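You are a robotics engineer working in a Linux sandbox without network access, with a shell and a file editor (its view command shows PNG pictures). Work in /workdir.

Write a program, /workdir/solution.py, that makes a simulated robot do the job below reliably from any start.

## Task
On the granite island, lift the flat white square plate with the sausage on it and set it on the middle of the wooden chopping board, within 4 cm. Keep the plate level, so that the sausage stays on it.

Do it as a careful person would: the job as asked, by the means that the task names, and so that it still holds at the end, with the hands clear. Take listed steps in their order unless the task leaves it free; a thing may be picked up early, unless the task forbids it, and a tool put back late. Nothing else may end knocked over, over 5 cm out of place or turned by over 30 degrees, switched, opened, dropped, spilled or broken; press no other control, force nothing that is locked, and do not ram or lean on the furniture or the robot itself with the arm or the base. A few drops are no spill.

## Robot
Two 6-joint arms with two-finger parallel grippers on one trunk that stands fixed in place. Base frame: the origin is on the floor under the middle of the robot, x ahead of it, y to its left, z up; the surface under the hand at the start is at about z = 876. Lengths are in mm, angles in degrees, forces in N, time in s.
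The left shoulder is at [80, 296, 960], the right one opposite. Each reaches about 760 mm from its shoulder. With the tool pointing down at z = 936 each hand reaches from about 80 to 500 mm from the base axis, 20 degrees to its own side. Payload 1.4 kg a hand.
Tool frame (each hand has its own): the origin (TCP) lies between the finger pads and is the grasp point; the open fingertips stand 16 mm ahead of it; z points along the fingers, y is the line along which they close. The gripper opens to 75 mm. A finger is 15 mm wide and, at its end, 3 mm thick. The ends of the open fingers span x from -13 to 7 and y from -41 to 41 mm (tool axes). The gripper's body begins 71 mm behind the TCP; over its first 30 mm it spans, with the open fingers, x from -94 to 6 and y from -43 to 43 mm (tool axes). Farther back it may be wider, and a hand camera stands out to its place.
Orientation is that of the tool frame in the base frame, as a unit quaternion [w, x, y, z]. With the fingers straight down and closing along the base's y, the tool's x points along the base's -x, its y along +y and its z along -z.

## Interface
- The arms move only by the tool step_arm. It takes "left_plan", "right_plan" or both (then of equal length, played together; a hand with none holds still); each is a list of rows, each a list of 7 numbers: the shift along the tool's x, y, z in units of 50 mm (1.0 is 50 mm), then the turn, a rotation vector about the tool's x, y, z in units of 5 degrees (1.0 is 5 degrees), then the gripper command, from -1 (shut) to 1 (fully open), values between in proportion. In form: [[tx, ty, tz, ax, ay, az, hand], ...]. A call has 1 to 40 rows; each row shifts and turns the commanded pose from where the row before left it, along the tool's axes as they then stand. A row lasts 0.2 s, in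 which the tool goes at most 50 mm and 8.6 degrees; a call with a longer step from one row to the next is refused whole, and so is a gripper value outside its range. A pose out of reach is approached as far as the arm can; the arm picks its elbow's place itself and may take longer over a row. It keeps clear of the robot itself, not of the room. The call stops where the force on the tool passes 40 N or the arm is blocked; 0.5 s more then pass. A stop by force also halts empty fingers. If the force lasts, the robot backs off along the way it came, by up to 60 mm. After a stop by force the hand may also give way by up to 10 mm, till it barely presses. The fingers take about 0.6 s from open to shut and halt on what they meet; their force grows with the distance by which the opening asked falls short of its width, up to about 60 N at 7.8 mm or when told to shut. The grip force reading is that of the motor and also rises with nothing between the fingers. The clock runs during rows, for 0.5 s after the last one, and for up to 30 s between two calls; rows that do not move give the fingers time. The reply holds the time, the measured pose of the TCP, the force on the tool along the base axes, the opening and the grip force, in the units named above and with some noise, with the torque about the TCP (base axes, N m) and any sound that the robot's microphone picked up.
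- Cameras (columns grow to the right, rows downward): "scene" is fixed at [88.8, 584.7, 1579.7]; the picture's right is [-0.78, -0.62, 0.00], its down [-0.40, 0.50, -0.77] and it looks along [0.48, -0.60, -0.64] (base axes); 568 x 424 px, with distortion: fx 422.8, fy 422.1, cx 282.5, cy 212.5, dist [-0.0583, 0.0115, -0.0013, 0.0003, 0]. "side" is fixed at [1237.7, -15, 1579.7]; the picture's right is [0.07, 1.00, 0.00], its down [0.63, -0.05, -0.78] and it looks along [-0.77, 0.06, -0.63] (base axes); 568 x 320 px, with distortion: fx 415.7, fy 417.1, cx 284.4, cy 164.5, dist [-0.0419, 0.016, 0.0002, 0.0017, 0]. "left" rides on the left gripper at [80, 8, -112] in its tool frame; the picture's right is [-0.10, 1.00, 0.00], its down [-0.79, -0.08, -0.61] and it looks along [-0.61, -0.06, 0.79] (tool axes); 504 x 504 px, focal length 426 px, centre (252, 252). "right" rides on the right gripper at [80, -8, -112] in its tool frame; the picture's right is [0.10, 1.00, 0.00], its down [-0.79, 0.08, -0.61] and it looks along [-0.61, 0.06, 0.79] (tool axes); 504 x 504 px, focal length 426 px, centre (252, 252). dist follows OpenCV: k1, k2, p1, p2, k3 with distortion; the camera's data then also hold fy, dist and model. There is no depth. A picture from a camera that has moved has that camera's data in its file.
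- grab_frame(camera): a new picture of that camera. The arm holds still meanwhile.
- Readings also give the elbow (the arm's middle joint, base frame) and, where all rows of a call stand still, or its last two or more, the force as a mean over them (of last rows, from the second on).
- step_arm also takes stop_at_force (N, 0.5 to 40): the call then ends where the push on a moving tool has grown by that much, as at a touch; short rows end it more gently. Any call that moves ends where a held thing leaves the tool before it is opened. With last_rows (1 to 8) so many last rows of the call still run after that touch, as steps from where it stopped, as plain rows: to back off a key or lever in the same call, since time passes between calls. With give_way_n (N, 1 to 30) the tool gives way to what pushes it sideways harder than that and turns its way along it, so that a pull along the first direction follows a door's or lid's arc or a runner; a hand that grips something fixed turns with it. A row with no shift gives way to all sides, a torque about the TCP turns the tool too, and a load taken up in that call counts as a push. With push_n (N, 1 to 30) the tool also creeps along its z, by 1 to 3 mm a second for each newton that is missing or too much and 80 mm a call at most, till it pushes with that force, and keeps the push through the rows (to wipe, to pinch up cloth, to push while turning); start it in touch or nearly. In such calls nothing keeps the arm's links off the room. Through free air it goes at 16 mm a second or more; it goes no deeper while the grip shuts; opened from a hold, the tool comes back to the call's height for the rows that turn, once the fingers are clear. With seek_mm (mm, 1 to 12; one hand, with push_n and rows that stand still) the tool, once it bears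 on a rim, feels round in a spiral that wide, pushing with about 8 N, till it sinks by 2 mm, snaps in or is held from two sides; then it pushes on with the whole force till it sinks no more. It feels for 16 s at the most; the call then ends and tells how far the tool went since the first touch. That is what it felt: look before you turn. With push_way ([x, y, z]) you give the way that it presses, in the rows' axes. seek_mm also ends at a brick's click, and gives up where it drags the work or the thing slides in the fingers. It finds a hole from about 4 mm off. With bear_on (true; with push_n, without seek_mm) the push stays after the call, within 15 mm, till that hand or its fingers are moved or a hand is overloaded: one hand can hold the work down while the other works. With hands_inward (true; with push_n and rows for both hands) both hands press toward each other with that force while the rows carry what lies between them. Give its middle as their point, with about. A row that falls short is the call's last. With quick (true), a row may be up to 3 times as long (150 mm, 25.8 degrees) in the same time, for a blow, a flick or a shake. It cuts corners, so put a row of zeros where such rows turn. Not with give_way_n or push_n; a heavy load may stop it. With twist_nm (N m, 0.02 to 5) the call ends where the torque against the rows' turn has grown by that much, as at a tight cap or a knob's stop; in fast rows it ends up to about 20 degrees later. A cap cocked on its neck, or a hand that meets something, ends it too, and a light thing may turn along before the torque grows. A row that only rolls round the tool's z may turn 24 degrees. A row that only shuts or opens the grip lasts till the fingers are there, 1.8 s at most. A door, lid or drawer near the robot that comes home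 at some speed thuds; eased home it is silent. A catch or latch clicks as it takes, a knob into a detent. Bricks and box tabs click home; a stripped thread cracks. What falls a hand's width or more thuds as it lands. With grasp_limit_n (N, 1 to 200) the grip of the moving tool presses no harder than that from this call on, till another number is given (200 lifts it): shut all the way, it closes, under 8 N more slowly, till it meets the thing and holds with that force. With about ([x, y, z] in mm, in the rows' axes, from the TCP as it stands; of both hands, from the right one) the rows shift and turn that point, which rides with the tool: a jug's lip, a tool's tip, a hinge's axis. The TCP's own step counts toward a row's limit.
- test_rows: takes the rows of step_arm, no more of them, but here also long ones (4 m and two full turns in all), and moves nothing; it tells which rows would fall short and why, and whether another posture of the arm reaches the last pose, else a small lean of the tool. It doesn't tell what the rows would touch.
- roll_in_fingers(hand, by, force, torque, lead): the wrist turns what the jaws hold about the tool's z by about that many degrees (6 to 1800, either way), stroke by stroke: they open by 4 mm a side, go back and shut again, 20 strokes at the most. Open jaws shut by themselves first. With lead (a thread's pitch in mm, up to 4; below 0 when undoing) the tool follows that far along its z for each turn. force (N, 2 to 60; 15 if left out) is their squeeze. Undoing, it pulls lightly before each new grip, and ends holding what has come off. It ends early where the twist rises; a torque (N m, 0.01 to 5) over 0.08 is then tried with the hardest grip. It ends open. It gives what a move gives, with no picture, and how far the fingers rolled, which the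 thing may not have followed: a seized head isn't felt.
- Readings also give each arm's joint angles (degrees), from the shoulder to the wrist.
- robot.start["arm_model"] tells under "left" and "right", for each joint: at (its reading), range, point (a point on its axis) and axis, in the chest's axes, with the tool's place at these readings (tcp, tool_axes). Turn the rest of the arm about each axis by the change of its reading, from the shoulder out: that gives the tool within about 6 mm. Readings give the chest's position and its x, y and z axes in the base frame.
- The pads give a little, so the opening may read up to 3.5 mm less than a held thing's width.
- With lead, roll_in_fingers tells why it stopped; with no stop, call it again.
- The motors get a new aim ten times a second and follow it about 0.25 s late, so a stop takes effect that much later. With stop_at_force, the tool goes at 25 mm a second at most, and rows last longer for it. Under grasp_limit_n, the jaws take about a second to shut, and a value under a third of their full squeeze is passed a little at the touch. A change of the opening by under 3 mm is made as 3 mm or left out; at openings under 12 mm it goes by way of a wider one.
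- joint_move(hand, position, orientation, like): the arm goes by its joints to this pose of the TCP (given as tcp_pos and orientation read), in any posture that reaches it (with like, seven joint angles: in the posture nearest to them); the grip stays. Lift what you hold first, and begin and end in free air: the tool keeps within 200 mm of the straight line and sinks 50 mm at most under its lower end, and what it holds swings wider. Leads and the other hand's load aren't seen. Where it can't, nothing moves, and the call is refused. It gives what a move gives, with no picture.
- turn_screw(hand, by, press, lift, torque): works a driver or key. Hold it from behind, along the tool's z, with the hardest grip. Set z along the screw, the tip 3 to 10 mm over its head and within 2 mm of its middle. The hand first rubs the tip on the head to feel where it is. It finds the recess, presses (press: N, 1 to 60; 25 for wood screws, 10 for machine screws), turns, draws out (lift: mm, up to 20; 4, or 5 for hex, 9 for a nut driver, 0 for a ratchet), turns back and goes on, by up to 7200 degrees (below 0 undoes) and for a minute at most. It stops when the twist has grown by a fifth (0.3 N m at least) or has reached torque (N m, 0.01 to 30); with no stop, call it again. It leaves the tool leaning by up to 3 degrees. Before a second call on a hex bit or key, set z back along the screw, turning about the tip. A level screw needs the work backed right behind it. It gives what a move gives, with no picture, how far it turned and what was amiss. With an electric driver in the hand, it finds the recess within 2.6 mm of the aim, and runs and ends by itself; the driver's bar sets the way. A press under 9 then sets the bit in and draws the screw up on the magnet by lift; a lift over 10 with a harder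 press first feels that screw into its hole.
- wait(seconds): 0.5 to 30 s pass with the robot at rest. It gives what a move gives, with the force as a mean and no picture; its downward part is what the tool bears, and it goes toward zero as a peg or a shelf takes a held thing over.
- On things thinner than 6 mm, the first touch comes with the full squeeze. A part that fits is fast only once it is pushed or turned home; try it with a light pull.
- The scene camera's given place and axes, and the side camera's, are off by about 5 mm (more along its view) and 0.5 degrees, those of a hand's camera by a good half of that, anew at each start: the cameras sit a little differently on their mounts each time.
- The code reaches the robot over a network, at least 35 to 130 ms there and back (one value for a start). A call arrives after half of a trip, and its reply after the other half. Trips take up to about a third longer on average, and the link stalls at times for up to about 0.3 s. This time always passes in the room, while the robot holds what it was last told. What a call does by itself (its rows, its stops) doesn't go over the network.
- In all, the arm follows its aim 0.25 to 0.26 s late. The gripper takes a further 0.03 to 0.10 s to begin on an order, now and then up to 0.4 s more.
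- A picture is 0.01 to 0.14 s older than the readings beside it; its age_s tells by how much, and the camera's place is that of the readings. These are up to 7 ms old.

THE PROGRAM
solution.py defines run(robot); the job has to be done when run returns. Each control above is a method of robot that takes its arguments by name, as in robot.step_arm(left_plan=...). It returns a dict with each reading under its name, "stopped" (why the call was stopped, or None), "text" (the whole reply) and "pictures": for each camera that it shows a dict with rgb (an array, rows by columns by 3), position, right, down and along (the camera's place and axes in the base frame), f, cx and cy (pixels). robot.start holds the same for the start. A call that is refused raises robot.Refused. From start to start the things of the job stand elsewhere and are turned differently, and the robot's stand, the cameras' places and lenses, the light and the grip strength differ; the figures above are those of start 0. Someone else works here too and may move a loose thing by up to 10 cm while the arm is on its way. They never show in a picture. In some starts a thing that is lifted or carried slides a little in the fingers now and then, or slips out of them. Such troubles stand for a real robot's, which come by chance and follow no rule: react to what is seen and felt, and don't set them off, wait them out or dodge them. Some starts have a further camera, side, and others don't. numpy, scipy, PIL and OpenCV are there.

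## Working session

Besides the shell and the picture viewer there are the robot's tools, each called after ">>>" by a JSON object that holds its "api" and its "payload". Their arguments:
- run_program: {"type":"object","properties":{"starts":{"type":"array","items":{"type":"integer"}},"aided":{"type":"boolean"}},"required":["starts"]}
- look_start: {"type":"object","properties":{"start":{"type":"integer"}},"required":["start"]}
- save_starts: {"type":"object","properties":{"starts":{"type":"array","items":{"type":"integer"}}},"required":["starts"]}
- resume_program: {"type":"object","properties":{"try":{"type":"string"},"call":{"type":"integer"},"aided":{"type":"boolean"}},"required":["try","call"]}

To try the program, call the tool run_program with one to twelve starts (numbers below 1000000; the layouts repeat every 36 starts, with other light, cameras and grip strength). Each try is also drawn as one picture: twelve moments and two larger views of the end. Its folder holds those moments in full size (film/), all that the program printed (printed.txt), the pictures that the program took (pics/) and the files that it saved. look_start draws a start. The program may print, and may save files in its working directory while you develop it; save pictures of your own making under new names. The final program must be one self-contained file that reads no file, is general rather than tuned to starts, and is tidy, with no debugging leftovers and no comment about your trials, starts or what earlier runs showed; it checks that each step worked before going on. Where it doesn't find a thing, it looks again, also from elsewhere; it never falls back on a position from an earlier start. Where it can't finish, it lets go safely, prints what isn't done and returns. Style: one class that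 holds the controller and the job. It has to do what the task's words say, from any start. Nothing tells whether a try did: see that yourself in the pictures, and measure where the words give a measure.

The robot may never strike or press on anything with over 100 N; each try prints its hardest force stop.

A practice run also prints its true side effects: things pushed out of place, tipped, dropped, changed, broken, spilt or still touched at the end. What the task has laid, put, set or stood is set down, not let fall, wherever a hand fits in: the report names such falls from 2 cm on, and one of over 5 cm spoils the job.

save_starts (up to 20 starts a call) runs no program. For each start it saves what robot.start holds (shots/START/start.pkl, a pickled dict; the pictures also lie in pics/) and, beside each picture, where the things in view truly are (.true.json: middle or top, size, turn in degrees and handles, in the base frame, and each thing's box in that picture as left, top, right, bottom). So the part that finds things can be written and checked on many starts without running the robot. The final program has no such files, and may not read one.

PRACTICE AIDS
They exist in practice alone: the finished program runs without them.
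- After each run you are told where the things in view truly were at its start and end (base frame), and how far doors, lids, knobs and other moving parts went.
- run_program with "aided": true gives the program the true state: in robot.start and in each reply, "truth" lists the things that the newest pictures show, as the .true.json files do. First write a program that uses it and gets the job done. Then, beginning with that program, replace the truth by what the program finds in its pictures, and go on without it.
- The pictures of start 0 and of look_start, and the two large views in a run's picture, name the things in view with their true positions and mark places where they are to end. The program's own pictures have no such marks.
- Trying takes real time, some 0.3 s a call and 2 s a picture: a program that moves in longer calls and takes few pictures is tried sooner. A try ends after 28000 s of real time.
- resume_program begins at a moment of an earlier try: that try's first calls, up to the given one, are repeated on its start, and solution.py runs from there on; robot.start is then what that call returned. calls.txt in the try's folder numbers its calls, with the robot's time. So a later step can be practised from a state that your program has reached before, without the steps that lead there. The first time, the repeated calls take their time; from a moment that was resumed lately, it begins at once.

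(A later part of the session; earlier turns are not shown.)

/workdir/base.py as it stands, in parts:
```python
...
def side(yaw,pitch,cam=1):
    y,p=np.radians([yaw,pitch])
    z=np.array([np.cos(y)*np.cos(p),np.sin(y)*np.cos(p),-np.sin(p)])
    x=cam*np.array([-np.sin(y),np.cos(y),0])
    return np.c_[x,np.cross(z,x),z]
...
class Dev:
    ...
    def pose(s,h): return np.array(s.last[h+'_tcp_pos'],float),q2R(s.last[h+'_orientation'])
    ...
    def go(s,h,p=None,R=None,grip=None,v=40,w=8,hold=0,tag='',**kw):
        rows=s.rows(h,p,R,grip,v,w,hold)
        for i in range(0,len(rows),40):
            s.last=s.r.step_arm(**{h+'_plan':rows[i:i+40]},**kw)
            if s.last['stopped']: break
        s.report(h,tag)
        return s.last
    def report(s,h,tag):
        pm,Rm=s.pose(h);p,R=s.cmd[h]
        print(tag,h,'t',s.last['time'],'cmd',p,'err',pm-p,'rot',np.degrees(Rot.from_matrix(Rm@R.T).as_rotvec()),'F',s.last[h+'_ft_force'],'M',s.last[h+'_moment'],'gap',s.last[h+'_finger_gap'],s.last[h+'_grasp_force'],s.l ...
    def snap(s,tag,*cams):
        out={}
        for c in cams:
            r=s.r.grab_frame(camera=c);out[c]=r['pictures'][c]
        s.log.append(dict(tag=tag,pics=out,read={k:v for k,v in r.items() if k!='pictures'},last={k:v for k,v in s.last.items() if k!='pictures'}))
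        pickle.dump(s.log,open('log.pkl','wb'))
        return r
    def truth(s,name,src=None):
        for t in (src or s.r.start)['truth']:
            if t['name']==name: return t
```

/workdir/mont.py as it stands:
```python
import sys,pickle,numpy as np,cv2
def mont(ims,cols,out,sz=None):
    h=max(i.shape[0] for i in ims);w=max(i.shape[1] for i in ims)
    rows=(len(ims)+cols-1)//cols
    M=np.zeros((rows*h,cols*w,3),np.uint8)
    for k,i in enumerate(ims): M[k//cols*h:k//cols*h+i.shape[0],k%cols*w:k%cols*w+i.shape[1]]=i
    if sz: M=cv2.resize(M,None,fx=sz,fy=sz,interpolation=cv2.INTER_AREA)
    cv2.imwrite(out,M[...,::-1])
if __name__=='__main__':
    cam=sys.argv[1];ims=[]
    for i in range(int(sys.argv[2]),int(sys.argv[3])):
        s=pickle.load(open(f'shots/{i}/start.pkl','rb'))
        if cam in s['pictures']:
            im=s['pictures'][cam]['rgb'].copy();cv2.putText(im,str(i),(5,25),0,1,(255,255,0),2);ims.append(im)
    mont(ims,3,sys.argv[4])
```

```bash
cd /workdir; ls -R runs/003_start2 | head -60; cat runs/003_start2/calls.txt | cut -c1-200; head -5 runs/003_start2/printed.txt
```

```text
runs/003_start2:
calls.txt
film
film.png
log.pkl
pics
printed.txt
solution.py

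runs/003_start2/film:
00_0s.png
01_6s.png
02_6s.png
03_13s.png
04_13s.png
05_14s.png
06_14s.png
07_17s.png
08_17s.png
09_22s.png
10_22s.png
11_22s.png

runs/003_start2/pics:
000_left.json
000_left.png
000_right.json
000_right.png
000_scene.json
000_scene.png
000_side.json
000_side.png
010_left.json
010_left.png
011_right.json
011_right.png
012_scene.json
012_scene.png
013_side.json
013_side.png
016_left.json
016_left.png
017_right.json
017_right.png
018_scene.json
018_scene.png
019_side.json
019_side.png
021_left.json
021_left.png
022_right.json
022_right.png
024_left.json
024_left.png
025_right.json
025_right.png
027_left.json
027_left.png
028_right.json
028_right.png
1 1.6 s step_arm
2 2.6 s step_arm
3 3.6 s step_arm
4 4.6 s step_arm
5 6.2 s step_arm
6 9.9 s step_arm
7 13.3 s step_arm
8 13.4 s grab_frame
9 13.5 s grab_frame
10 13.7 s grab_frame
11 13.8 s grab_frame
12 15.0 s step_arm
13 16.4 s step_arm
14 16.5 s grab_frame
15 16.6 s grab_frame
16 16.7 s grab_frame
17 16.8 s grab_frame
18 18.7 s step_arm
19 18.8 s grab_frame
20 18.9 s grab_frame
21 20.3 s step_arm
22 20.4 s grab_frame
23 20.5 s grab_frame
24 21.4 s step_arm
25 21.5 s grab_frame
26 21.6 s grab_frame
27 21.7 s grab_frame
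28 21.8 s grab_frame
[528. -37. 925.]
up left t 1.6 cmd [ 299.2  243.7 1100. ] err [ -1.4   0.9 -66.3] rot [0. 0. 0.] F [-4.1, 1.7, -4.3] M [-0.02, -0.04, 0.01] gap 75.0 0.1 None []
time: 1.6
left_tcp_pos: [297.8, 244.6, 1033.7]
left_orientation: [0.001, 0.0, 1.0, -0.003]
```

View /workdir/runs/003_start2/film.png

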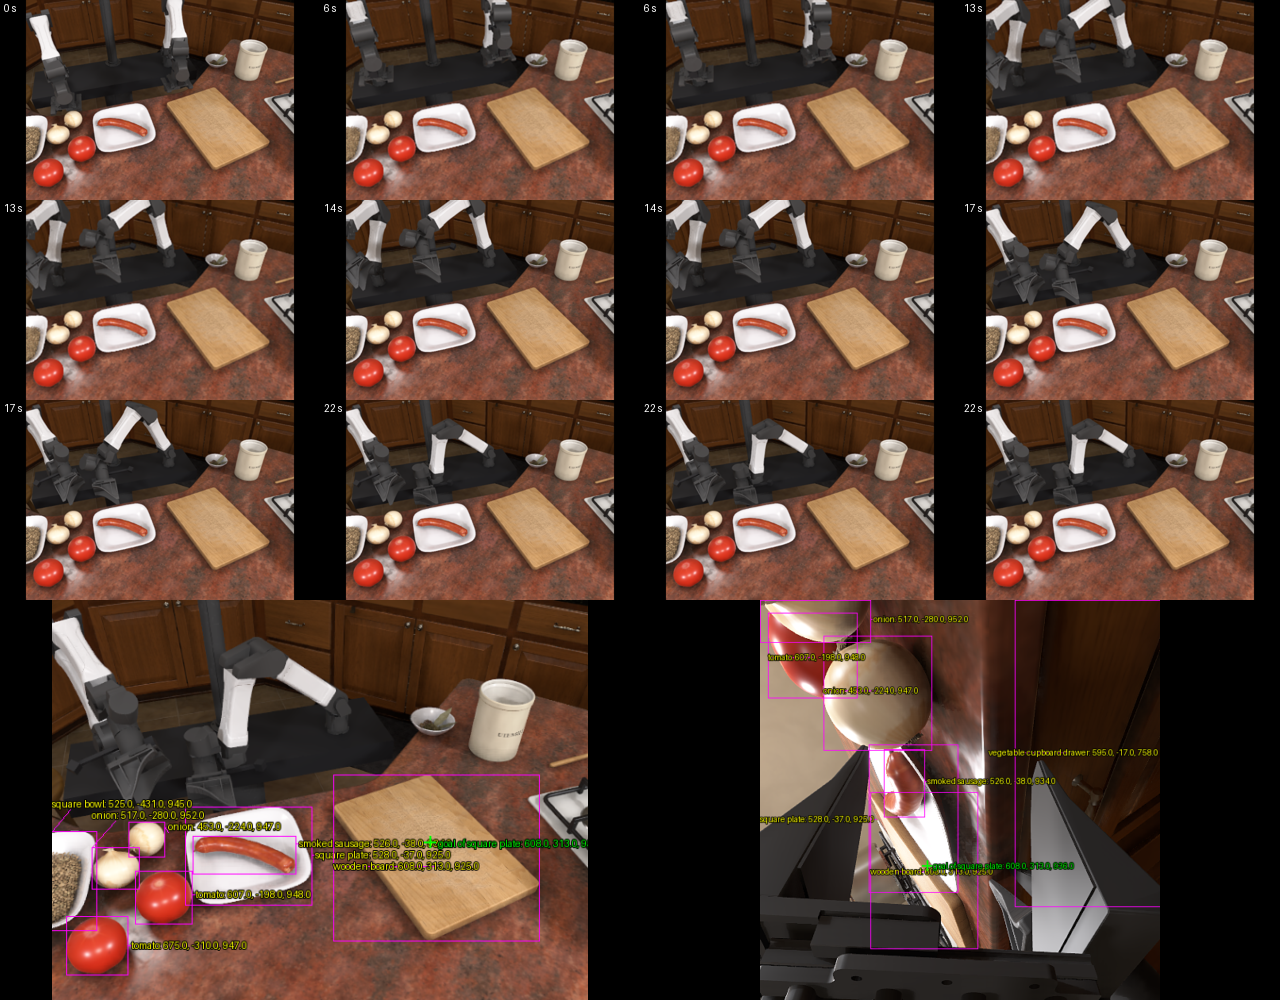

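```bash
cd /workdir; cat > showlog.py <<'E'
import sys,pickle,cv2,numpy as np
from mont import mont
L=pickle.load(open(sys.argv[1]+'/log.pkl','rb'));cams=sys.argv[2].split(',');ims=[]
tags=sys.argv[4].split(',') if len(sys.argv)>4 else None
for e in L:
    if tags and e['tag'] not in tags: continue
    for c in cams:
        if c in e['pics']:
            p=e['pics'][c];im=p['rgb']
            if c in('left','right') and abs(p['right'][2])>abs(p['down'][2]): im=np.rot90(im,1 if p['right'][2]>0 else -1)
            im=np.ascontiguousarray(im);cv2.putText(im,e['tag']+' '+c,(5,20),0,.7,(255,255,0),2);ims.append(im)
mont(ims,int(sys.argv[3]),'v/a.png')
E
python3 showlog.py runs/003_start2 left 3
```

```text
(no output)
```

View /workdir/v/a.png

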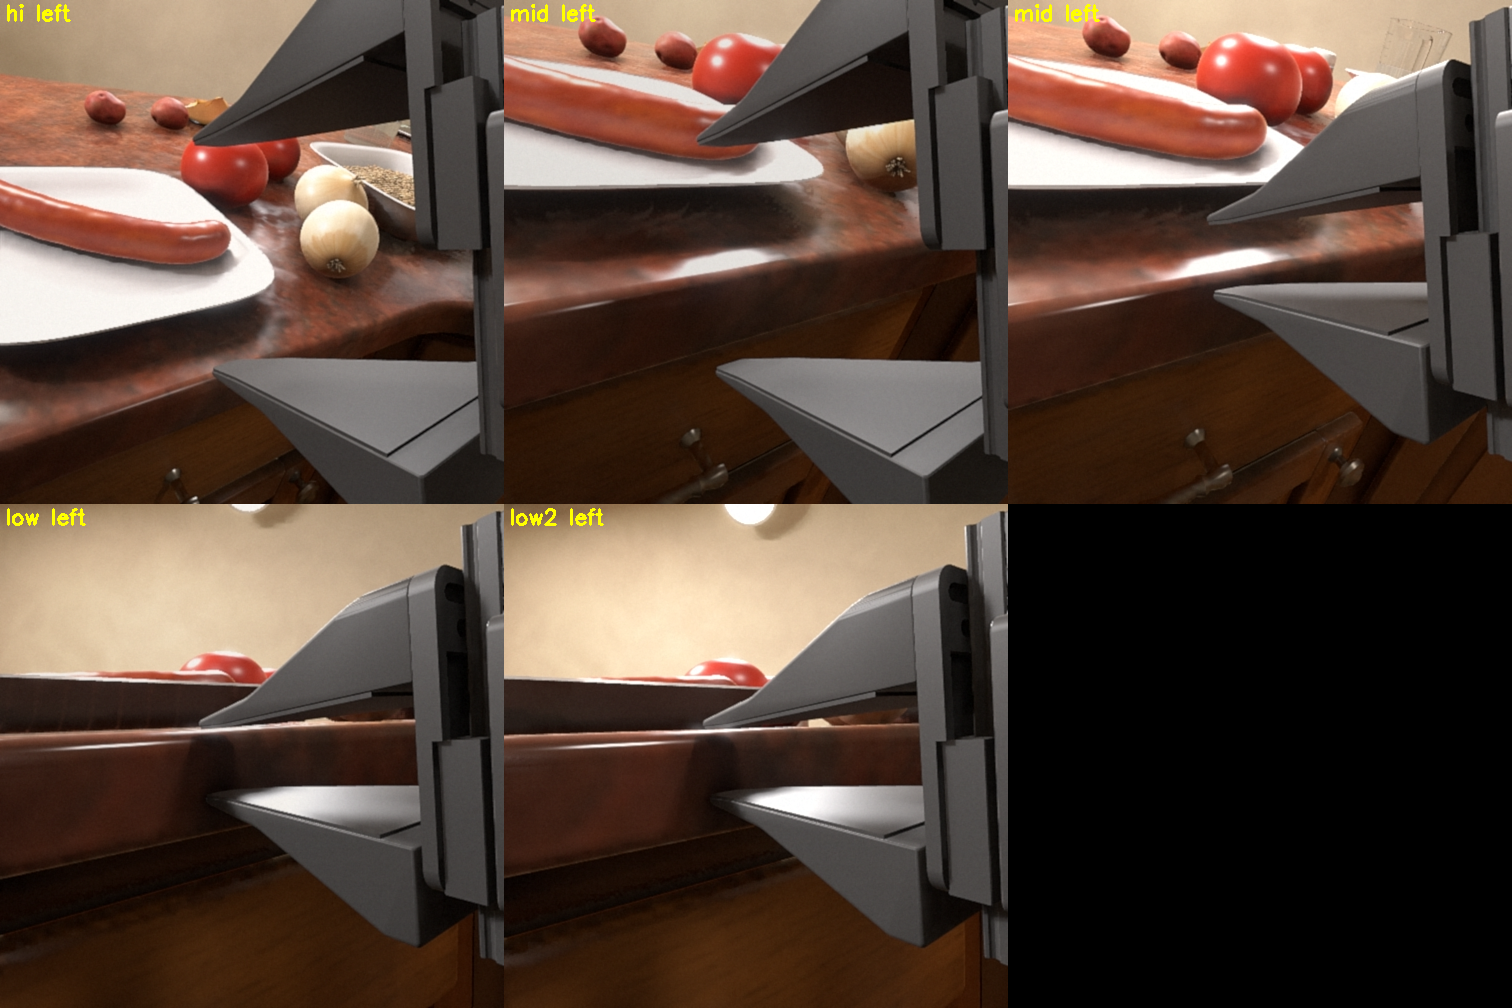

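```bash
cd /workdir; python3 - <<'E'
s=open('base.py').read()
s=s.replace("""        s.report(h,tag)
""","""        s.report(h,tag)
        if s.last['stopped'] or 'out of reach' in s.last['text']:
            print('  RESYNC',[l for l in s.last['text'].split('\\n') if 'reach' in l]);s.cmd[h]=s.pose(h)
""")
open('base.py','w').write(s)
E
cat > exp.py <<'E'
def camdir(yaw,pitch,cam):
    return side(yaw,pitch,cam)
def run(robot):
    d=Dev(robot)
    P=np.array(d.truth('square plate')['centre'])
    d.go('left',d.cmd['left'][0]*[1,1,0]+[0,0,1020],tag='up')
    d.go('right',d.cmd['right'][0]*[1,1,0]+[0,0,1020],tag='up')
    d.go('right',[360,-300,1100],side(20,0,1),tag='obs')
    d.go('right',[420,-230,1100],side(50,0,-1) if 0 else side(20,0,1),tag='obs')
    d.go('left',[P[0]-170,P[1]+100,1100],side(0,30),tag='hi')
    d.snap('hi','left','scene','side')
    d.go('left',[P[0]-170,P[1]+100,1100],side(-20,45),tag='hi2')
    d.snap('hi2','left')
    d.go('left',[P[0]-150,P[1]+60,1050],side(15,40),tag='hi3')
    d.snap('hi3','left')
    d.go('left',[P[0]-150,P[1]+100,1040],side(0,30),tag='hi4',grip=-.3)
    d.snap('hi4','left')
    d.go('left',[P[0]-190,P[1]+130,960],side(0,10),tag='low')
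    d.go('left',[P[0]-190,P[1]+130,922],side(0,0),tag='low')
    d.snap('low','left')
    d.go('left',[P[0]-200,P[1]+130,922],side(20,0),tag='low2')
    d.snap('low2','left')
    d.go('left',[P[0]-200,P[1]+130,1000],side(0,0),tag='up')
    d.go('left',[P[0]-150,P[1]+160,1100],side(0,0),tag='up')
    d.go('right',[360,-300,1100],side(20,0,1),tag='obs')
    d.go('right',[300,-250,1100],side(20,0,0.0001) if 0 else Rot.from_euler('z',20,degrees=True).as_matrix()@np.array([[0,0,1],[0,1,0],[-1,0,0.]]),tag='obs')
    d.go('right',[320,-150,1100],side(50,0,-1),tag='obs')
    d.snap('g-.3','right','scene','side')
    d.go('left',grip=-.87,hold=3)
    d.snap('g-.87','right','scene','side','left')
    d.go('left',grip=1,hold=3)
    d.snap('g1','right','scene','side','left')
E
cat base.py exp.py > solution.py
```

```text
(no output)
```

>>> {"api": "run_program", "payload": {"starts": [2], "aided": true}}

```text
start 2: the program ran to its end; ended at 34 s after 37 calls; force stops 0; side effects: none; picture: runs/004_start2/film.png
truly, at the start (base frame, mm): square plate middle [528.0, -37.0, 925.0], turned 90.0 degrees; board top [608.0, 313.0, 936.0], turned 9.0 degrees; onion middle [453.0, -224.0, 947.0], turned 109.0 degrees; onion middle [517.0, -280.0, 952.0], turned 89.0 degrees; spice dish middle [217.0, 510.0, 930.0], turned 90.0 degrees; square bowl middle [525.0, -431.0, 945.0], turned 84.0 degrees; bay leaf middle [242.0, 537.0, 935.0], turned 48.0 degrees; smoked sausage middle [526.0, -38.0, 934.0]; tomato middle [607.0, -198.0, 948.0]; bay leaf middle [206.0, 545.0, 936.0], turned 108.0 degrees; wooden board middle [608.0, 313.0, 925.0], turned 9.0 degrees; tomato middle [675.0, -310.0, 947.0]; utensil crock middle [340.0, 620.0, 994.0],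 turned 90.0 degrees; vegetable cupboard drawer middle [595.0, -17.0, 758.0], slid to 0.0 (shut 0.0, open 370.0); ladle middle [540.0, -655.0, 958.0], turned -178.0 degrees
truly, at the end (base frame, mm): square plate middle [528.0, -37.0, 925.0], turned 90.0 degrees; board top [608.0, 313.0, 936.0], turned 9.0 degrees; onion middle [453.0, -224.0, 947.0], turned 109.0 degrees; onion middle [517.0, -280.0, 952.0], turned 89.0 degrees; smoked sausage middle [526.0, -38.0, 934.0]; tomato middle [607.0, -198.0, 948.0]; wooden board middle [608.0, 313.0, 925.0], turned 9.0 degrees; square bowl middle [525.0, -431.0, 945.0], turned 84.0 degrees; tomato middle [675.0, -310.0, 947.0]; vegetable cupboard drawer middle [595.0, -17.0, 758.0], slid to 0.0 (shut 0.0, open 370.0)
truly, parts that move: vegetable cupboard drawer slides from 0 (shut) to 370 (open) mm: 0 at the start, 0 to 0 on the way, 0 at the end
-1.8, 0.7, -3.3] M [0.02, -0.07, -0.02] gap 75.0 0.0 None []
obs right t 6.2 cmd [ 360. -300. 1100.] err [-1.3 -0.1  2.1] rot [-0.3 -0.1  0.2] F [-1.2, 0.7, 0.7] M [0.01, 0.05, 0.04] gap 75.0 0.1 None []
obs right t 7.4 cmd [ 420. -230. 1100.] err [-3.1  0.6 -2.3] rot [0.6 0.9 0.2] F [-3.6, -0.1, -1.2] M [0.06, 0.1, 0.06] gap 75.0 0.0 None []
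hi left t 10.8 cmd [ 358.   63. 1100.] err [ 1.5 -0.8 -1.6] rot [0.1 0.2 0. ] F [1.0, -5.3, 3.5] M [0.0, 0.06, 0.04] gap 75.0 0.0 None []
hi2 left t 12.6 cmd [ 358.   63. 1100.] err [ 0.6 -1.1 -4.3] rot [ 0.4  0.3 -0.1] F [-1.1, 0.5, -2.7] M [-0.07, -0.12, 0.06] gap 75.0 0.1 None []
hi3 left t 14.3 cmd [ 378.   23. 1050.] err [-0.6  1.8  1.7] rot [-0.6  0.2 -0.3] F [-1.6, 8.2, -4.0] M [-0.08, 0.07, -0.06] gap 75.0 0.1 None []
hi4 left t 15.7 cmd [ 378.   63. 1040.] err [ 0.8 -3.  -0.4] rot [ 0.2 -0.2  0.2] F [1.0, -5.4, 1.8] M [0.01, 0.06, 0.02] gap 26.1 0.0 None []
low left t 17.0 cmd [338.  93. 960.] err [ 0.8 -1.1  2.7] rot [-0.7 -0.  -0.3] F [1.4, -1.5, 2.5] M [0.02, 0.13, -0.09] gap 26.1 0.0 None []
low left t 18.0 cmd [338.  93. 922.] err [ 0.5 -0.4  8. ] rot [ 0.2  2.  -0.3] F [-0.2, 1.1, 4.3] M [0.15, 0.1, -0.05] gap 26.1 0.0 None []
  RESYNC ['left hand out of reach, approached as far as the arm can: row 2 (row 2: joint 4 at its end (1 is at the shoulder); short by 7.0 mm and 2.0 degrees)']
low2 left t 19.4 cmd [328.  93. 922.] err [1.1 0.4 5.2] rot [-0.7 -0.   0. ] F [-0.7, 2.7, 4.0] M [0.05, 0.06, -0.03] gap 26.1 0.0 None []
up left t 20.8 cmd [ 328.   93. 1000.] err [ 0.6 -1.5 -1.5] rot [ 0.3 -0.1  0.7] F [0.5, -3.4, -4.0] M [-0.01, -0.05, 0.03] gap 26.1 0.1 None []
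up left t 22.0 cmd [ 378.  123. 1100.] err [-1.5  0.8 -3.8] rot [ 0.5 -0.1  0.3] F [-2.7, 1.7, -2.7] M [-0.02, -0.06, 0.09] gap 26.1 0.0 None []
obs right t 23.2 cmd [ 360. -300. 1100.] err [0.7 0.3 2.2] rot [-0.5 -0.4 -0. ] F [4.4, -1.6, 1.2] M [-0.05, -0.06, -0.07] gap 75.0 0.1 None []
obs right t 26.3 cmd [ 300. -250. 1100.] err [ 0.   0.4 -1.8] rot [0.3 0.1 0.2] F [-0.3, -2.4, -4.6] M [0.07, -0.11, 0.07] gap 75.0 0.0 None []
obs right t 29.4 cmd [ 320. -150. 1100.] err [-0.7 -0.6 -4.5] rot [ 0.1  0.6 -0.3] F [0.7, 2.0, -0.3] M [0.08, 0.06, -0.04] gap 75.0 0.2 None []
 left t 31.4 cmd [ 378.  123. 1100.] err [-1.   1.4 -3.7] rot [ 0.3 -0.   0.3] F [-0.9, 1.0, -0.8] M [0.03, 0.0, 0.04] gap 4.5 0.1 None []
 left t 33.7 cmd [ 378.  123. 1100.] err [-0.6  1.  -5.1] rot [0.3 0.5 0.3] F [-1.6, -0.3, -1.9] M [0.01, 0.01, 0.02] gap 75.0 0.1 None []
```

```bash
cd /workdir; python3 showlog.py runs/004_start2 left,right 3 hi,hi2,hi3,hi4,low,low2,g-.3,g-.87
```

```text
(no output)
```

View /workdir/v/a.png

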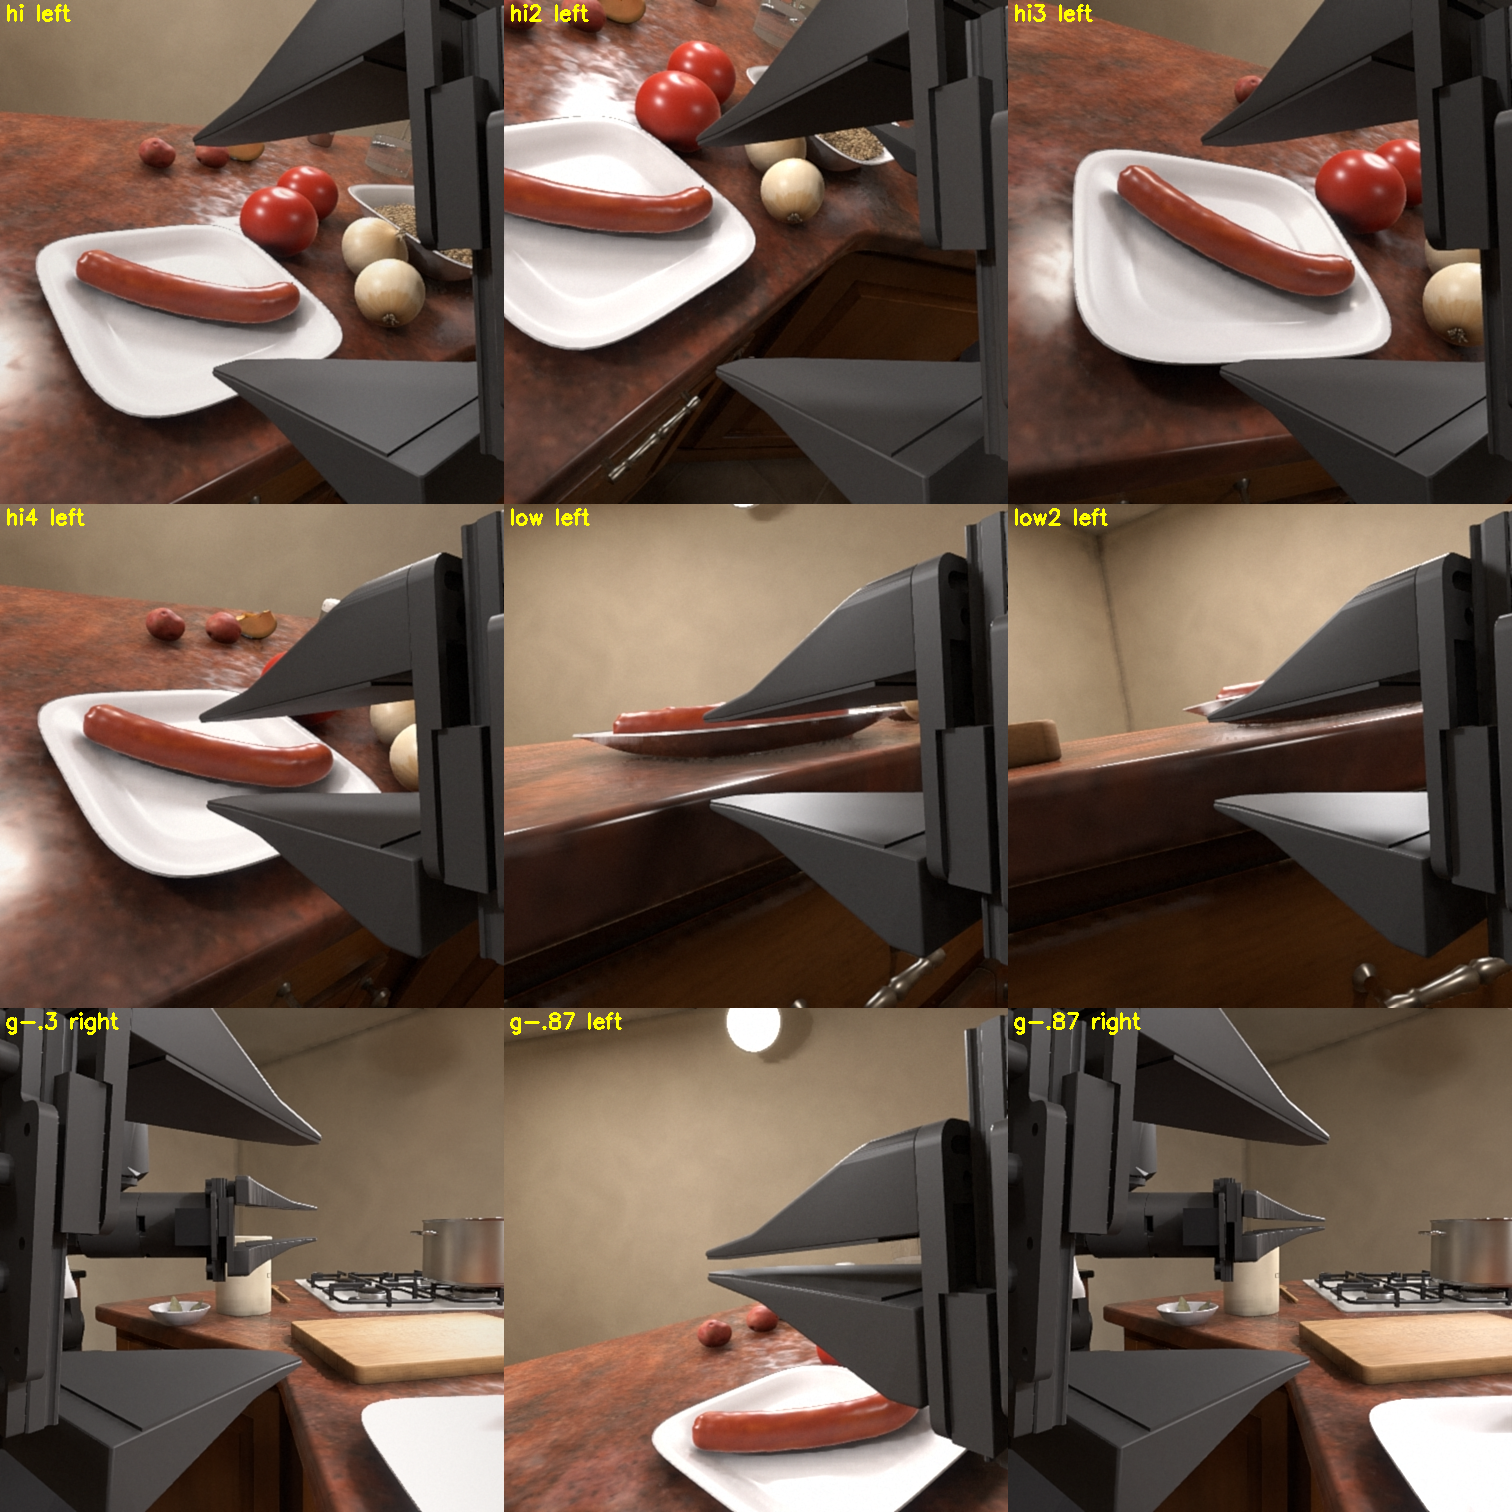

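```bash
cd /workdir; python3 - <<'E'
import pickle,cv2,numpy as np
from mont import mont
L={e['tag']:e for e in pickle.load(open('runs/004_start2/log.pkl','rb'))}
def g(t,c):
    p=L[t]['pics'][c];return np.rot90(p['rgb'],1 if p['right'][2]>0 else -1)
def z(im,x,y,w,h,k): return (255*(cv2.resize(np.ascontiguousarray(im[y:y+h,x:x+w]),None,fx=k,fy=k,interpolation=cv2.INTER_CUBIC)/255)**.7).astype(np.uint8)
a=z(g('low','left'),50,170,380,110,4)
b=np.hstack([z(g('g-.3','right'),150,160,190,130,4),z(g('g-.87','right'),150,160,190,130,4)])
mont([a,b],1,'v/a.png')
print(L['g-.3']['pics']['right']['position'],L['g-.3']['last']['left_tcp_pos'])
print(L['low']['pics']['left']['position'])
print(L['low']['read'].keys())
E
```

```text
[ 309.4 -287.4 1102.7] [377.0, 124.1, 1095.9]
[227.6 173.5 941.6]
dict_keys(['stopped', 'text', 'taken', 'truth'])
```

View /workdir/v/a.png

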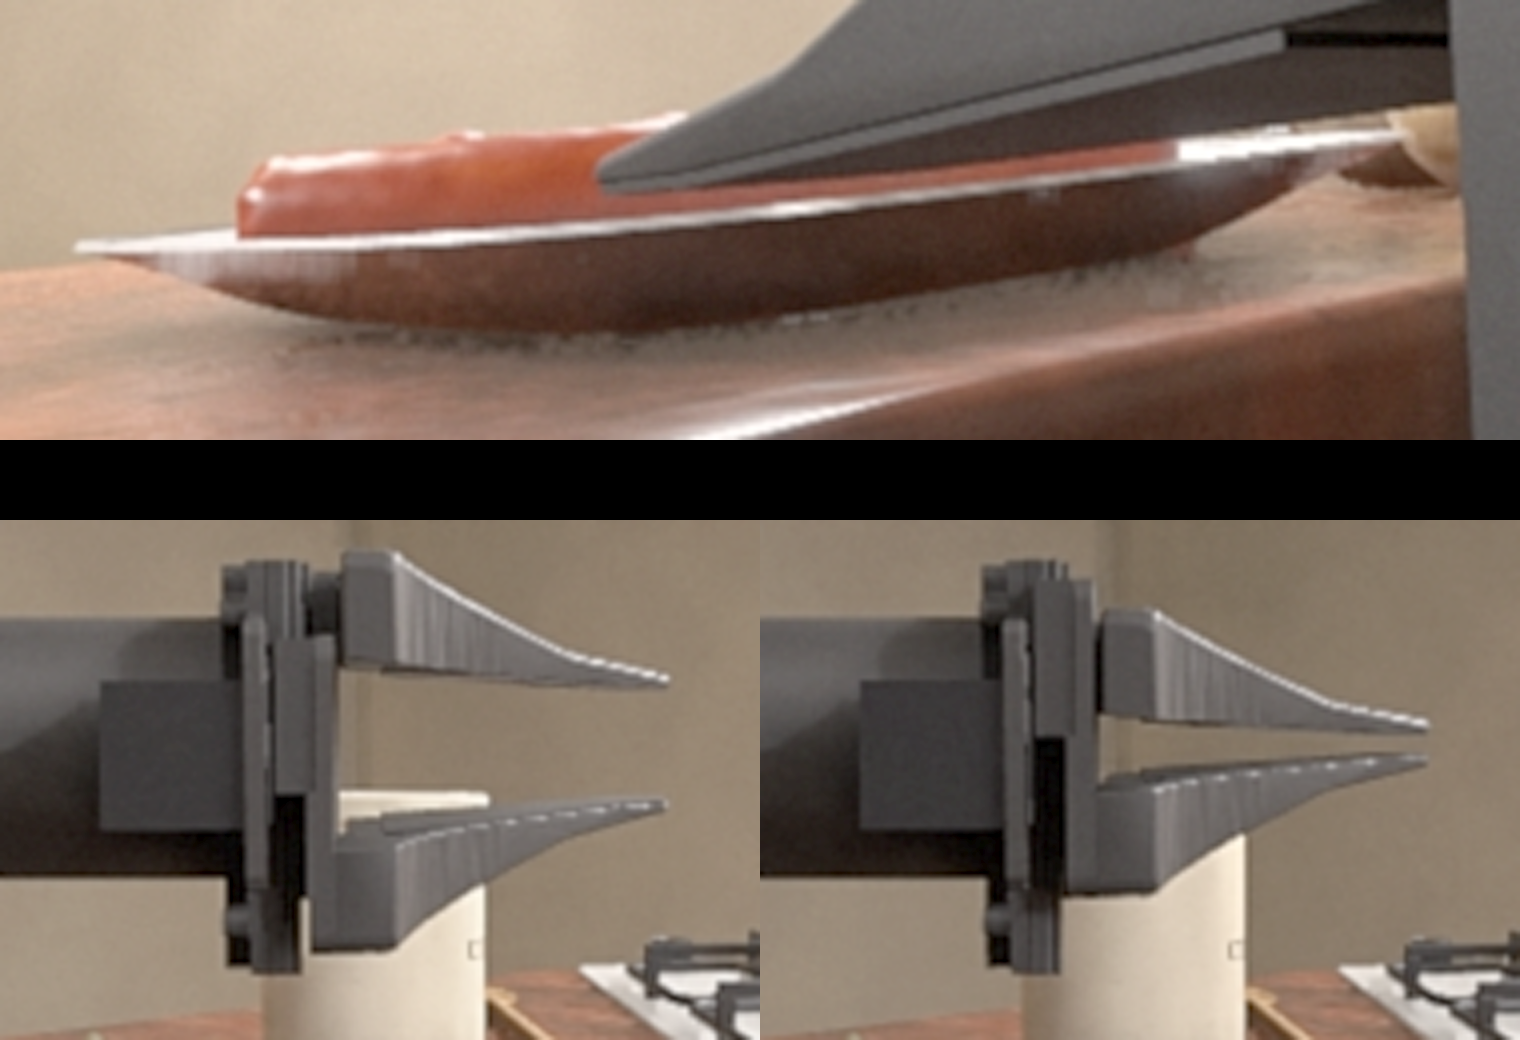

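```bash
cd /workdir; cat > shape.py <<'E'
import pickle,cv2,numpy as np
from scipy.spatial.transform import Rotation as Rot
from scipy.optimize import least_squares
from scipy import ndimage as ni
np.set_printoptions(precision=2,suppress=True,linewidth=200)
L={e['tag']:e for e in pickle.load(open('runs/004_start2/log.pkl','rb'))}
data=[]
for t in('hi','hi2','hi3','hi4'):
    p=L[t]['pics']['left'];im=p['rgb'].astype(np.float32)
    w=cv2.GaussianBlur(im.min(2),(0,0),.7)
    m=(w>140).astype(np.uint8);m=cv2.morphologyEx(m,cv2.MORPH_OPEN,np.ones((5,5)))
    cs,_=cv2.findContours(m,cv2.RETR_EXTERNAL,cv2.CHAIN_APPROX_NONE);c=max(cs,key=cv2.contourArea)[:,0].astype(float)
    c=c[(c.min(1)>2)&(c.max(1)<501)]
    data.append((p,c))
def back(p,c,x):
    A=np.c_[p['right'],p['down'],p['along']]
    d=np.c_[(c[:,0]+.5-p['cx'])/p['f'],(c[:,1]+.5-p['cy'])/p['f'],np.ones(len(c))]@A.T
    d=d@Rot.from_rotvec(np.radians(x[:3])).as_matrix().T;o=p['position']+x[3:6]
    return (o+d*((936-o[2])/d[:,2])[:,None])[:,:2]-[528,-37]
def rad(th,s): return 113.5+s[0]*(1-np.cos(4*th))+s[1]*(1-np.cos(8*th))+s[2]*(1-np.cos(12*th))+s[3]*(1-np.cos(16*th))
def res(x):
    out=[]
    for k,(p,c) in enumerate(data):
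        q=back(p,c,x[4+6*k:10+6*k]);out.append(np.hypot(*q.T)-rad(np.arctan2(q[:,1],q[:,0]),x[:4]))
    return np.concatenate(out)
x=np.r_[10,-1,0,0,np.zeros(24)]
for sc in(10,3,1,.5): x=least_squares(res,x,loss='cauchy',f_scale=sc).x
print(x[:4]);print(x[4:].reshape(4,6));r=res(x);print(np.percentile(abs(r),[50,75,90]))
th=np.radians(np.arange(0,46,5));R=rad(th,x[:4]);print(np.c_[np.degrees(th),R,R*np.cos(th),R*np.sin(th)])
for n in(3.5,4,4.3,4.6,5): print(n,113.5/(np.cos(th)**n+np.sin(th)**n)**(1/n)-R)
E
python3 shape.py
```

```text
[-41.94 -28.94 -14.62  -4.35]
[[ -11.35   68.75  -42.95  261.42 -179.28 -224.89]
 [  34.02  -25.37   24.35  210.63 -198.89 -244.6 ]
 [ -20.16  -16.63   -8.17  248.   -120.1  -192.8 ]
 [  12.72    0.99  -10.22  241.82 -177.09 -165.27]]
[ 0.25  0.57 12.31]
[[  0.   113.5  113.5    0.  ]
 [  5.    93.29  92.94   8.13]
 [ 10.    49.4   48.65   8.58]
 [ 15.    13.35  12.89   3.45]
 [ 20.    -0.25  -0.23  -0.09]
 [ 25.    -0.19  -0.17  -0.08]
 [ 30.     0.65   0.57   0.33]
 [ 35.    -0.23  -0.19  -0.13]
 [ 40.    -0.15  -0.12  -0.1 ]
 [ 45.     0.37   0.26   0.26]]
3.5 [  0.    20.63  65.78 103.83 120.05 123.05 125.39 129.15 131.09 131.31]
4 [  0.    20.64  65.82 104.01 120.51 123.99 127.   131.53 134.13 134.61]
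4.3 [  0.    20.64  65.84 104.06 120.67 124.35 127.69 132.63 135.61 136.25]
4.6 [  0.    20.64  65.84 104.1  120.78 124.62 128.23 133.55 136.9  137.69]
5 [  0.    20.64  65.85 104.13 120.88 124.88 128.79 134.55 138.36 139.37]
```

```bash
cd /workdir; python3 - <<'E'
s=open('shape.py').read()
s=s.replace("""x=np.r_[10,-1,0,0,np.zeros(24)]
for sc in(10,3,1,.5): x=least_squares(res,x,loss='cauchy',f_scale=sc).x""","""x=np.r_[10,-1,0,0,np.zeros(24)]
for sc in(10,3): x[4:]=least_squares(lambda y:res(np.r_[x[:4],y]),x[4:],loss='cauchy',f_scale=sc,bounds=(np.tile([-8,-8,-8,-30,-30,-30],4),np.tile([8,8,8,30,30,30],4))).x
for sc in(2,1,.5): x=least_squares(res,x,loss='cauchy',f_scale=sc).x""")
open('shape.py','w').write(s)
E
python3 shape.py
```

```text
[11.97 -1.6   0.28 -0.07]
[[   1.56    1.25   -0.46    6.5     2.79   -0.97]
 [-367.71  -59.11  373.28  107.36 -288.83 -244.6 ]
 [   1.25    1.53    0.4     4.89    3.96   -1.34]
 [   1.54    1.24   -0.81    7.35    2.81   -1.86]]
[ 0.24  5.01 42.07]
[[  0.   113.5  113.5    0.  ]
 [  5.   113.93 113.5    9.93]
 [ 10.   115.27 113.52  20.02]
 [ 15.   117.55 113.55  30.42]
 [ 20.   120.7  113.42  41.28]
 [ 25.   124.58 112.9   52.65]
 [ 30.   128.96 111.69  64.48]
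 [ 35.   133.34 109.22  76.48]
 [ 40.   136.72 104.73  87.88]
 [ 45.   138.01  97.58  97.58]]
3.5 [ 0.   -0.01 -0.1  -0.38 -0.9  -1.72 -2.92 -4.42 -5.78 -6.33]
4 [ 0.   -0.   -0.05 -0.2  -0.44 -0.78 -1.31 -2.04 -2.74 -3.03]
4.3 [ 0.   -0.   -0.04 -0.14 -0.27 -0.41 -0.62 -0.94 -1.26 -1.39]
4.6 [ 0.   -0.   -0.03 -0.11 -0.16 -0.14 -0.08 -0.02  0.03  0.06]
5 [ 0.   -0.   -0.03 -0.08 -0.07  0.11  0.48  0.98  1.49  1.73]
```

```bash
cd /workdir; cat > data.py <<'E'
import pickle,json,glob,os,numpy as np
def starts():
    for i in sorted(int(x) for x in os.listdir('shots')):
        s=pickle.load(open(f'shots/{i}/start.pkl','rb'));th={}
        for f in glob.glob(f'shots/{i}/pics/*.true.json'):
            for t in json.load(open(f))['things']: th.setdefault(t['name'],t)
        yield i,s,th
E
cat > stats.py <<'E'
import numpy as np,cv2
from data import starts
np.set_printoptions(precision=2,suppress=True,linewidth=200)
def proj(p,X):
    c=(X-p['position'])@np.c_[p['right'],p['down'],p['along']];x,y=c[:,0]/c[:,2],c[:,1]/c[:,2];r=x*x+y*y;k=p['dist']
    s=1+k[0]*r+k[1]*r*r
    return np.c_[x*s*p['f']+p['cx'],y*s*p['fy']+p['cy']]
rng=np.random.default_rng(0)
for i,s,th in starts():
    if i%2: continue
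    for c in('scene','side'):
        p=s['pictures'][c];im=cv2.GaussianBlur(p['rgb'].astype(np.float32),(0,0),1)+4
        def samp(X):
            u=proj(p,X).round().astype(int);ok=(u>=0).all(1)&(u[:,0]<im.shape[1])&(u[:,1]<im.shape[0]);v=im[u[ok,1],u[ok,0]]
            l=np.log(v);return np.percentile(v[:,1],[10,50,90]).round(),np.percentile(l[:,0]-l[:,1],[10,50,90]),np.percentile(l[:,1]-l[:,2],[10,50,90])
        B=np.array(th['board']['top']);P=np.array(th['square plate']['centre'])+[0,0,11]
        b=samp(B+np.c_[rng.uniform(-80,80,(300,2)),np.zeros(300)])
        pl=samp(P+np.array([[85,-60,0],[-85,60,0],[50,-50,0],[-50,50,0],[0,90,0],[-90,0,0]]))
        g=samp(P+np.c_[rng.uniform(150,300,300),rng.uniform(-50,150,300),np.zeros(300)-22]) if c=='scene' else ''
        print(i,c[:2],'B',*b,'P',pl[0][1],round(pl[1][1],2),round(pl[2][1],2),'G',*g)
E
python3 stats.py
```

```text
0 sc B [182. 189. 195.] [0.13 0.14 0.16] [0.18 0.19 0.21] P 242.0 -0.01 -0.03 G [137. 255. 258.] [-0.03 -0.02  0.23] [-0.01 -0.    0.05]
0 si B [187. 192. 199.] [0.17 0.18 0.21] [0.23 0.24 0.29] P 258.0 0.0 0.0 G
2 sc B [164. 170. 179.] [0.23 0.24 0.26] [0.3  0.32 0.37] P 253.0 0.02 0.02 G [76. 84. 96.] [0.45 0.52 0.59] [0.22 0.26 0.32]
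2 si B [167. 173. 182.] [0.2  0.22 0.24] [0.26 0.28 0.32] P 246.0 0.02 -0.01 G
4 sc B [162. 168. 173.] [0.21 0.22 0.24] [0.29 0.31 0.34] P 229.0 0.03 0.02 G [70. 77. 87.] [0.46 0.51 0.57] [0.24 0.27 0.32]
4 si B [182. 189. 193.] [0.15 0.16 0.19] [0.22 0.23 0.26] P 246.0 -0.01 -0.01 G
6 sc B [160. 166. 172.] [0.2  0.21 0.23] [0.29 0.31 0.36] P 248.0 0.02 0.01 G [73. 81. 92.] [0.42 0.49 0.56] [0.22 0.25 0.32]
6 si B [150. 158. 165.] [0.2  0.21 0.24] [0.25 0.27 0.31] P 220.0 0.04 0.0 G
8 sc B [160. 166. 172.] [0.18 0.19 0.21] [0.28 0.3  0.34] P 240.0 0.0 0.0 G [ 76.  86. 116.] [0.28 0.41 0.47] [0.14 0.2  0.24]
8 si B [185. 191. 198.] [0.18 0.19 0.21] [0.26 0.28 0.32] P 252.0 0.01 -0.0 G
10 sc B [172. 183. 192.] [0.19 0.2  0.22] [0.25 0.27 0.32] P 258.0 0.0 -0.0 G [79. 86. 97.] [0.41 0.47 0.52] [0.16 0.21 0.25]
10 si B [168. 179. 188.] [0.18 0.19 0.2 ] [0.2  0.21 0.25] P 240.0 0.02 -0.02 G
12 sc B [160. 167. 173.] [0.17 0.18 0.2 ] [0.23 0.25 0.29] P 252.0 -0.0 -0.02 G [72. 81. 92.] [0.38 0.46 0.52] [0.15 0.2  0.25]
12 si B [160. 165. 169.] [0.18 0.19 0.21] [0.24 0.25 0.29] P 237.0 0.01 -0.03 G
14 sc B [163. 172. 182.] [0.19 0.2  0.24] [0.3  0.32 0.37] P 253.0 0.01 0.01 G [ 82.  92. 104.] [0.41 0.49 0.54] [0.21 0.26 0.31]
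14 si B [175. 181. 190.] [0.28 0.29 0.32] [0.36 0.38 0.42] P 255.0 0.01 0.06 G
16 sc B [176. 184. 191.] [0.14 0.15 0.18] [0.22 0.24 0.29] P 256.0 -0.01 -0.0 G [81. 89. 99.] [0.35 0.43 0.49] [0.15 0.19 0.24]
16 si B [183. 190. 197.] [0.19 0.2  0.23] [0.24 0.25 0.29] P 251.0 0.02 0.0 G
18 sc B [138. 145. 152.] [0.22 0.23 0.25] [0.23 0.25 0.29] P 195.0 0.05 -0.0 G [62. 72. 97.] [0.34 0.44 0.53] [0.12 0.18 0.26]
18 si B [159. 165. 172.] [0.18 0.19 0.21] [0.23 0.24 0.29] P 230.0 0.01 -0.03 G
20 sc B [176. 181. 187.] [0.17 0.18 0.21] [0.23 0.24 0.28] P 230.0 0.02 -0.01 G [ 83.  96. 140.] [0.24 0.38 0.49] [0.05 0.14 0.21]
20 si B [167. 172. 176.] [0.19 0.2  0.22] [0.22 0.23 0.27] P 235.0 -0.0 -0.05 G
22 sc B [179. 186. 191.] [0.22 0.23 0.24] [0.32 0.34 0.37] P 259.0 -0.0 0.0 G [ 84.  91. 100.] [0.44 0.51 0.55] [0.24 0.28 0.32]
22 si B [172. 179. 185.] [0.25 0.26 0.29] [0.34 0.35 0.4 ] P 246.0 0.05 0.04 G
24 sc B [147. 152. 158.] [0.14 0.15 0.18] [0.24 0.26 0.3 ] P 216.0 -0.03 -0.02 G [66. 73. 81.] [0.36 0.43 0.48] [0.16 0.21 0.25]
24 si B [180. 185. 192.] [0.2  0.21 0.23] [0.26 0.27 0.3 ] P 248.0 0.02 0.01 G
26 sc B [166. 171. 175.] [0.19 0.2  0.22] [0.25 0.27 0.3 ] P 225.0 0.03 0.01 G [ 80.  91. 135.] [0.25 0.4  0.5 ] [0.07 0.18 0.25]
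26 si B [161. 166. 170.] [0.2  0.21 0.24] [0.29 0.3  0.35] P 247.0 0.02 0.01 G
28 sc B [184. 190. 197.] [0.2  0.21 0.23] [0.25 0.26 0.3 ] P 253.0 0.02 0.0 G [ 90.  99. 121.] [0.31 0.4  0.46] [0.1  0.16 0.21]
28 si B [185. 192. 200.] [0.18 0.2  0.22] [0.25 0.27 0.31] P 258.0 0.0 -0.0 G
30 sc B [152. 160. 165.] [0.22 0.23 0.25] [0.21 0.23 0.27] P 222.0 0.05 -0.0 G [69. 76. 85.] [0.45 0.51 0.58] [0.17 0.21 0.26]
30 si B [144. 151. 155.] [0.2  0.2  0.22] [0.23 0.24 0.28] P 202.0 0.03 -0.0 G
32 sc B [150. 165. 173.] [0.25 0.26 0.29] [0.31 0.33 0.39] P 228.0 0.06 0.02 G [ 83. 128. 185.] [0.16 0.26 0.52] [0.06 0.1  0.25]
32 si B [145. 155. 161.] [0.31 0.32 0.35] [0.35 0.37 0.41] P 221.0 0.12 0.06 G
34 sc B [145. 150. 158.] [0.26 0.27 0.29] [0.33 0.35 0.39] P 217.0 0.07 0.03 G [63. 70. 78.] [0.5  0.57 0.62] [0.24 0.29 0.34]
34 si B [151. 158. 167.] [0.25 0.26 0.28] [0.3  0.31 0.36] P 232.0 0.05 0.01 G
36 sc B [163. 168. 173.] [0.19 0.2  0.22] [0.26 0.27 0.32] P 249.0 0.01 -0.01 G [73. 81. 89.] [0.4  0.47 0.53] [0.16 0.21 0.26]
36 si B [179. 185. 189.] [0.19 0.2  0.22] [0.25 0.26 0.3 ] P 248.0 0.02 0.0 G
38 sc B [153. 160. 166.] [0.14 0.15 0.17] [0.17 0.18 0.22] P 221.0 -0.01 -0.06 G [ 76.  88. 131.] [0.15 0.3  0.4 ] [-0.04  0.04  0.12]
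38 si B [153. 161. 170.] [0.17 0.18 0.2 ] [0.23 0.25 0.29] P 211.0 0.01 -0.02 G
```

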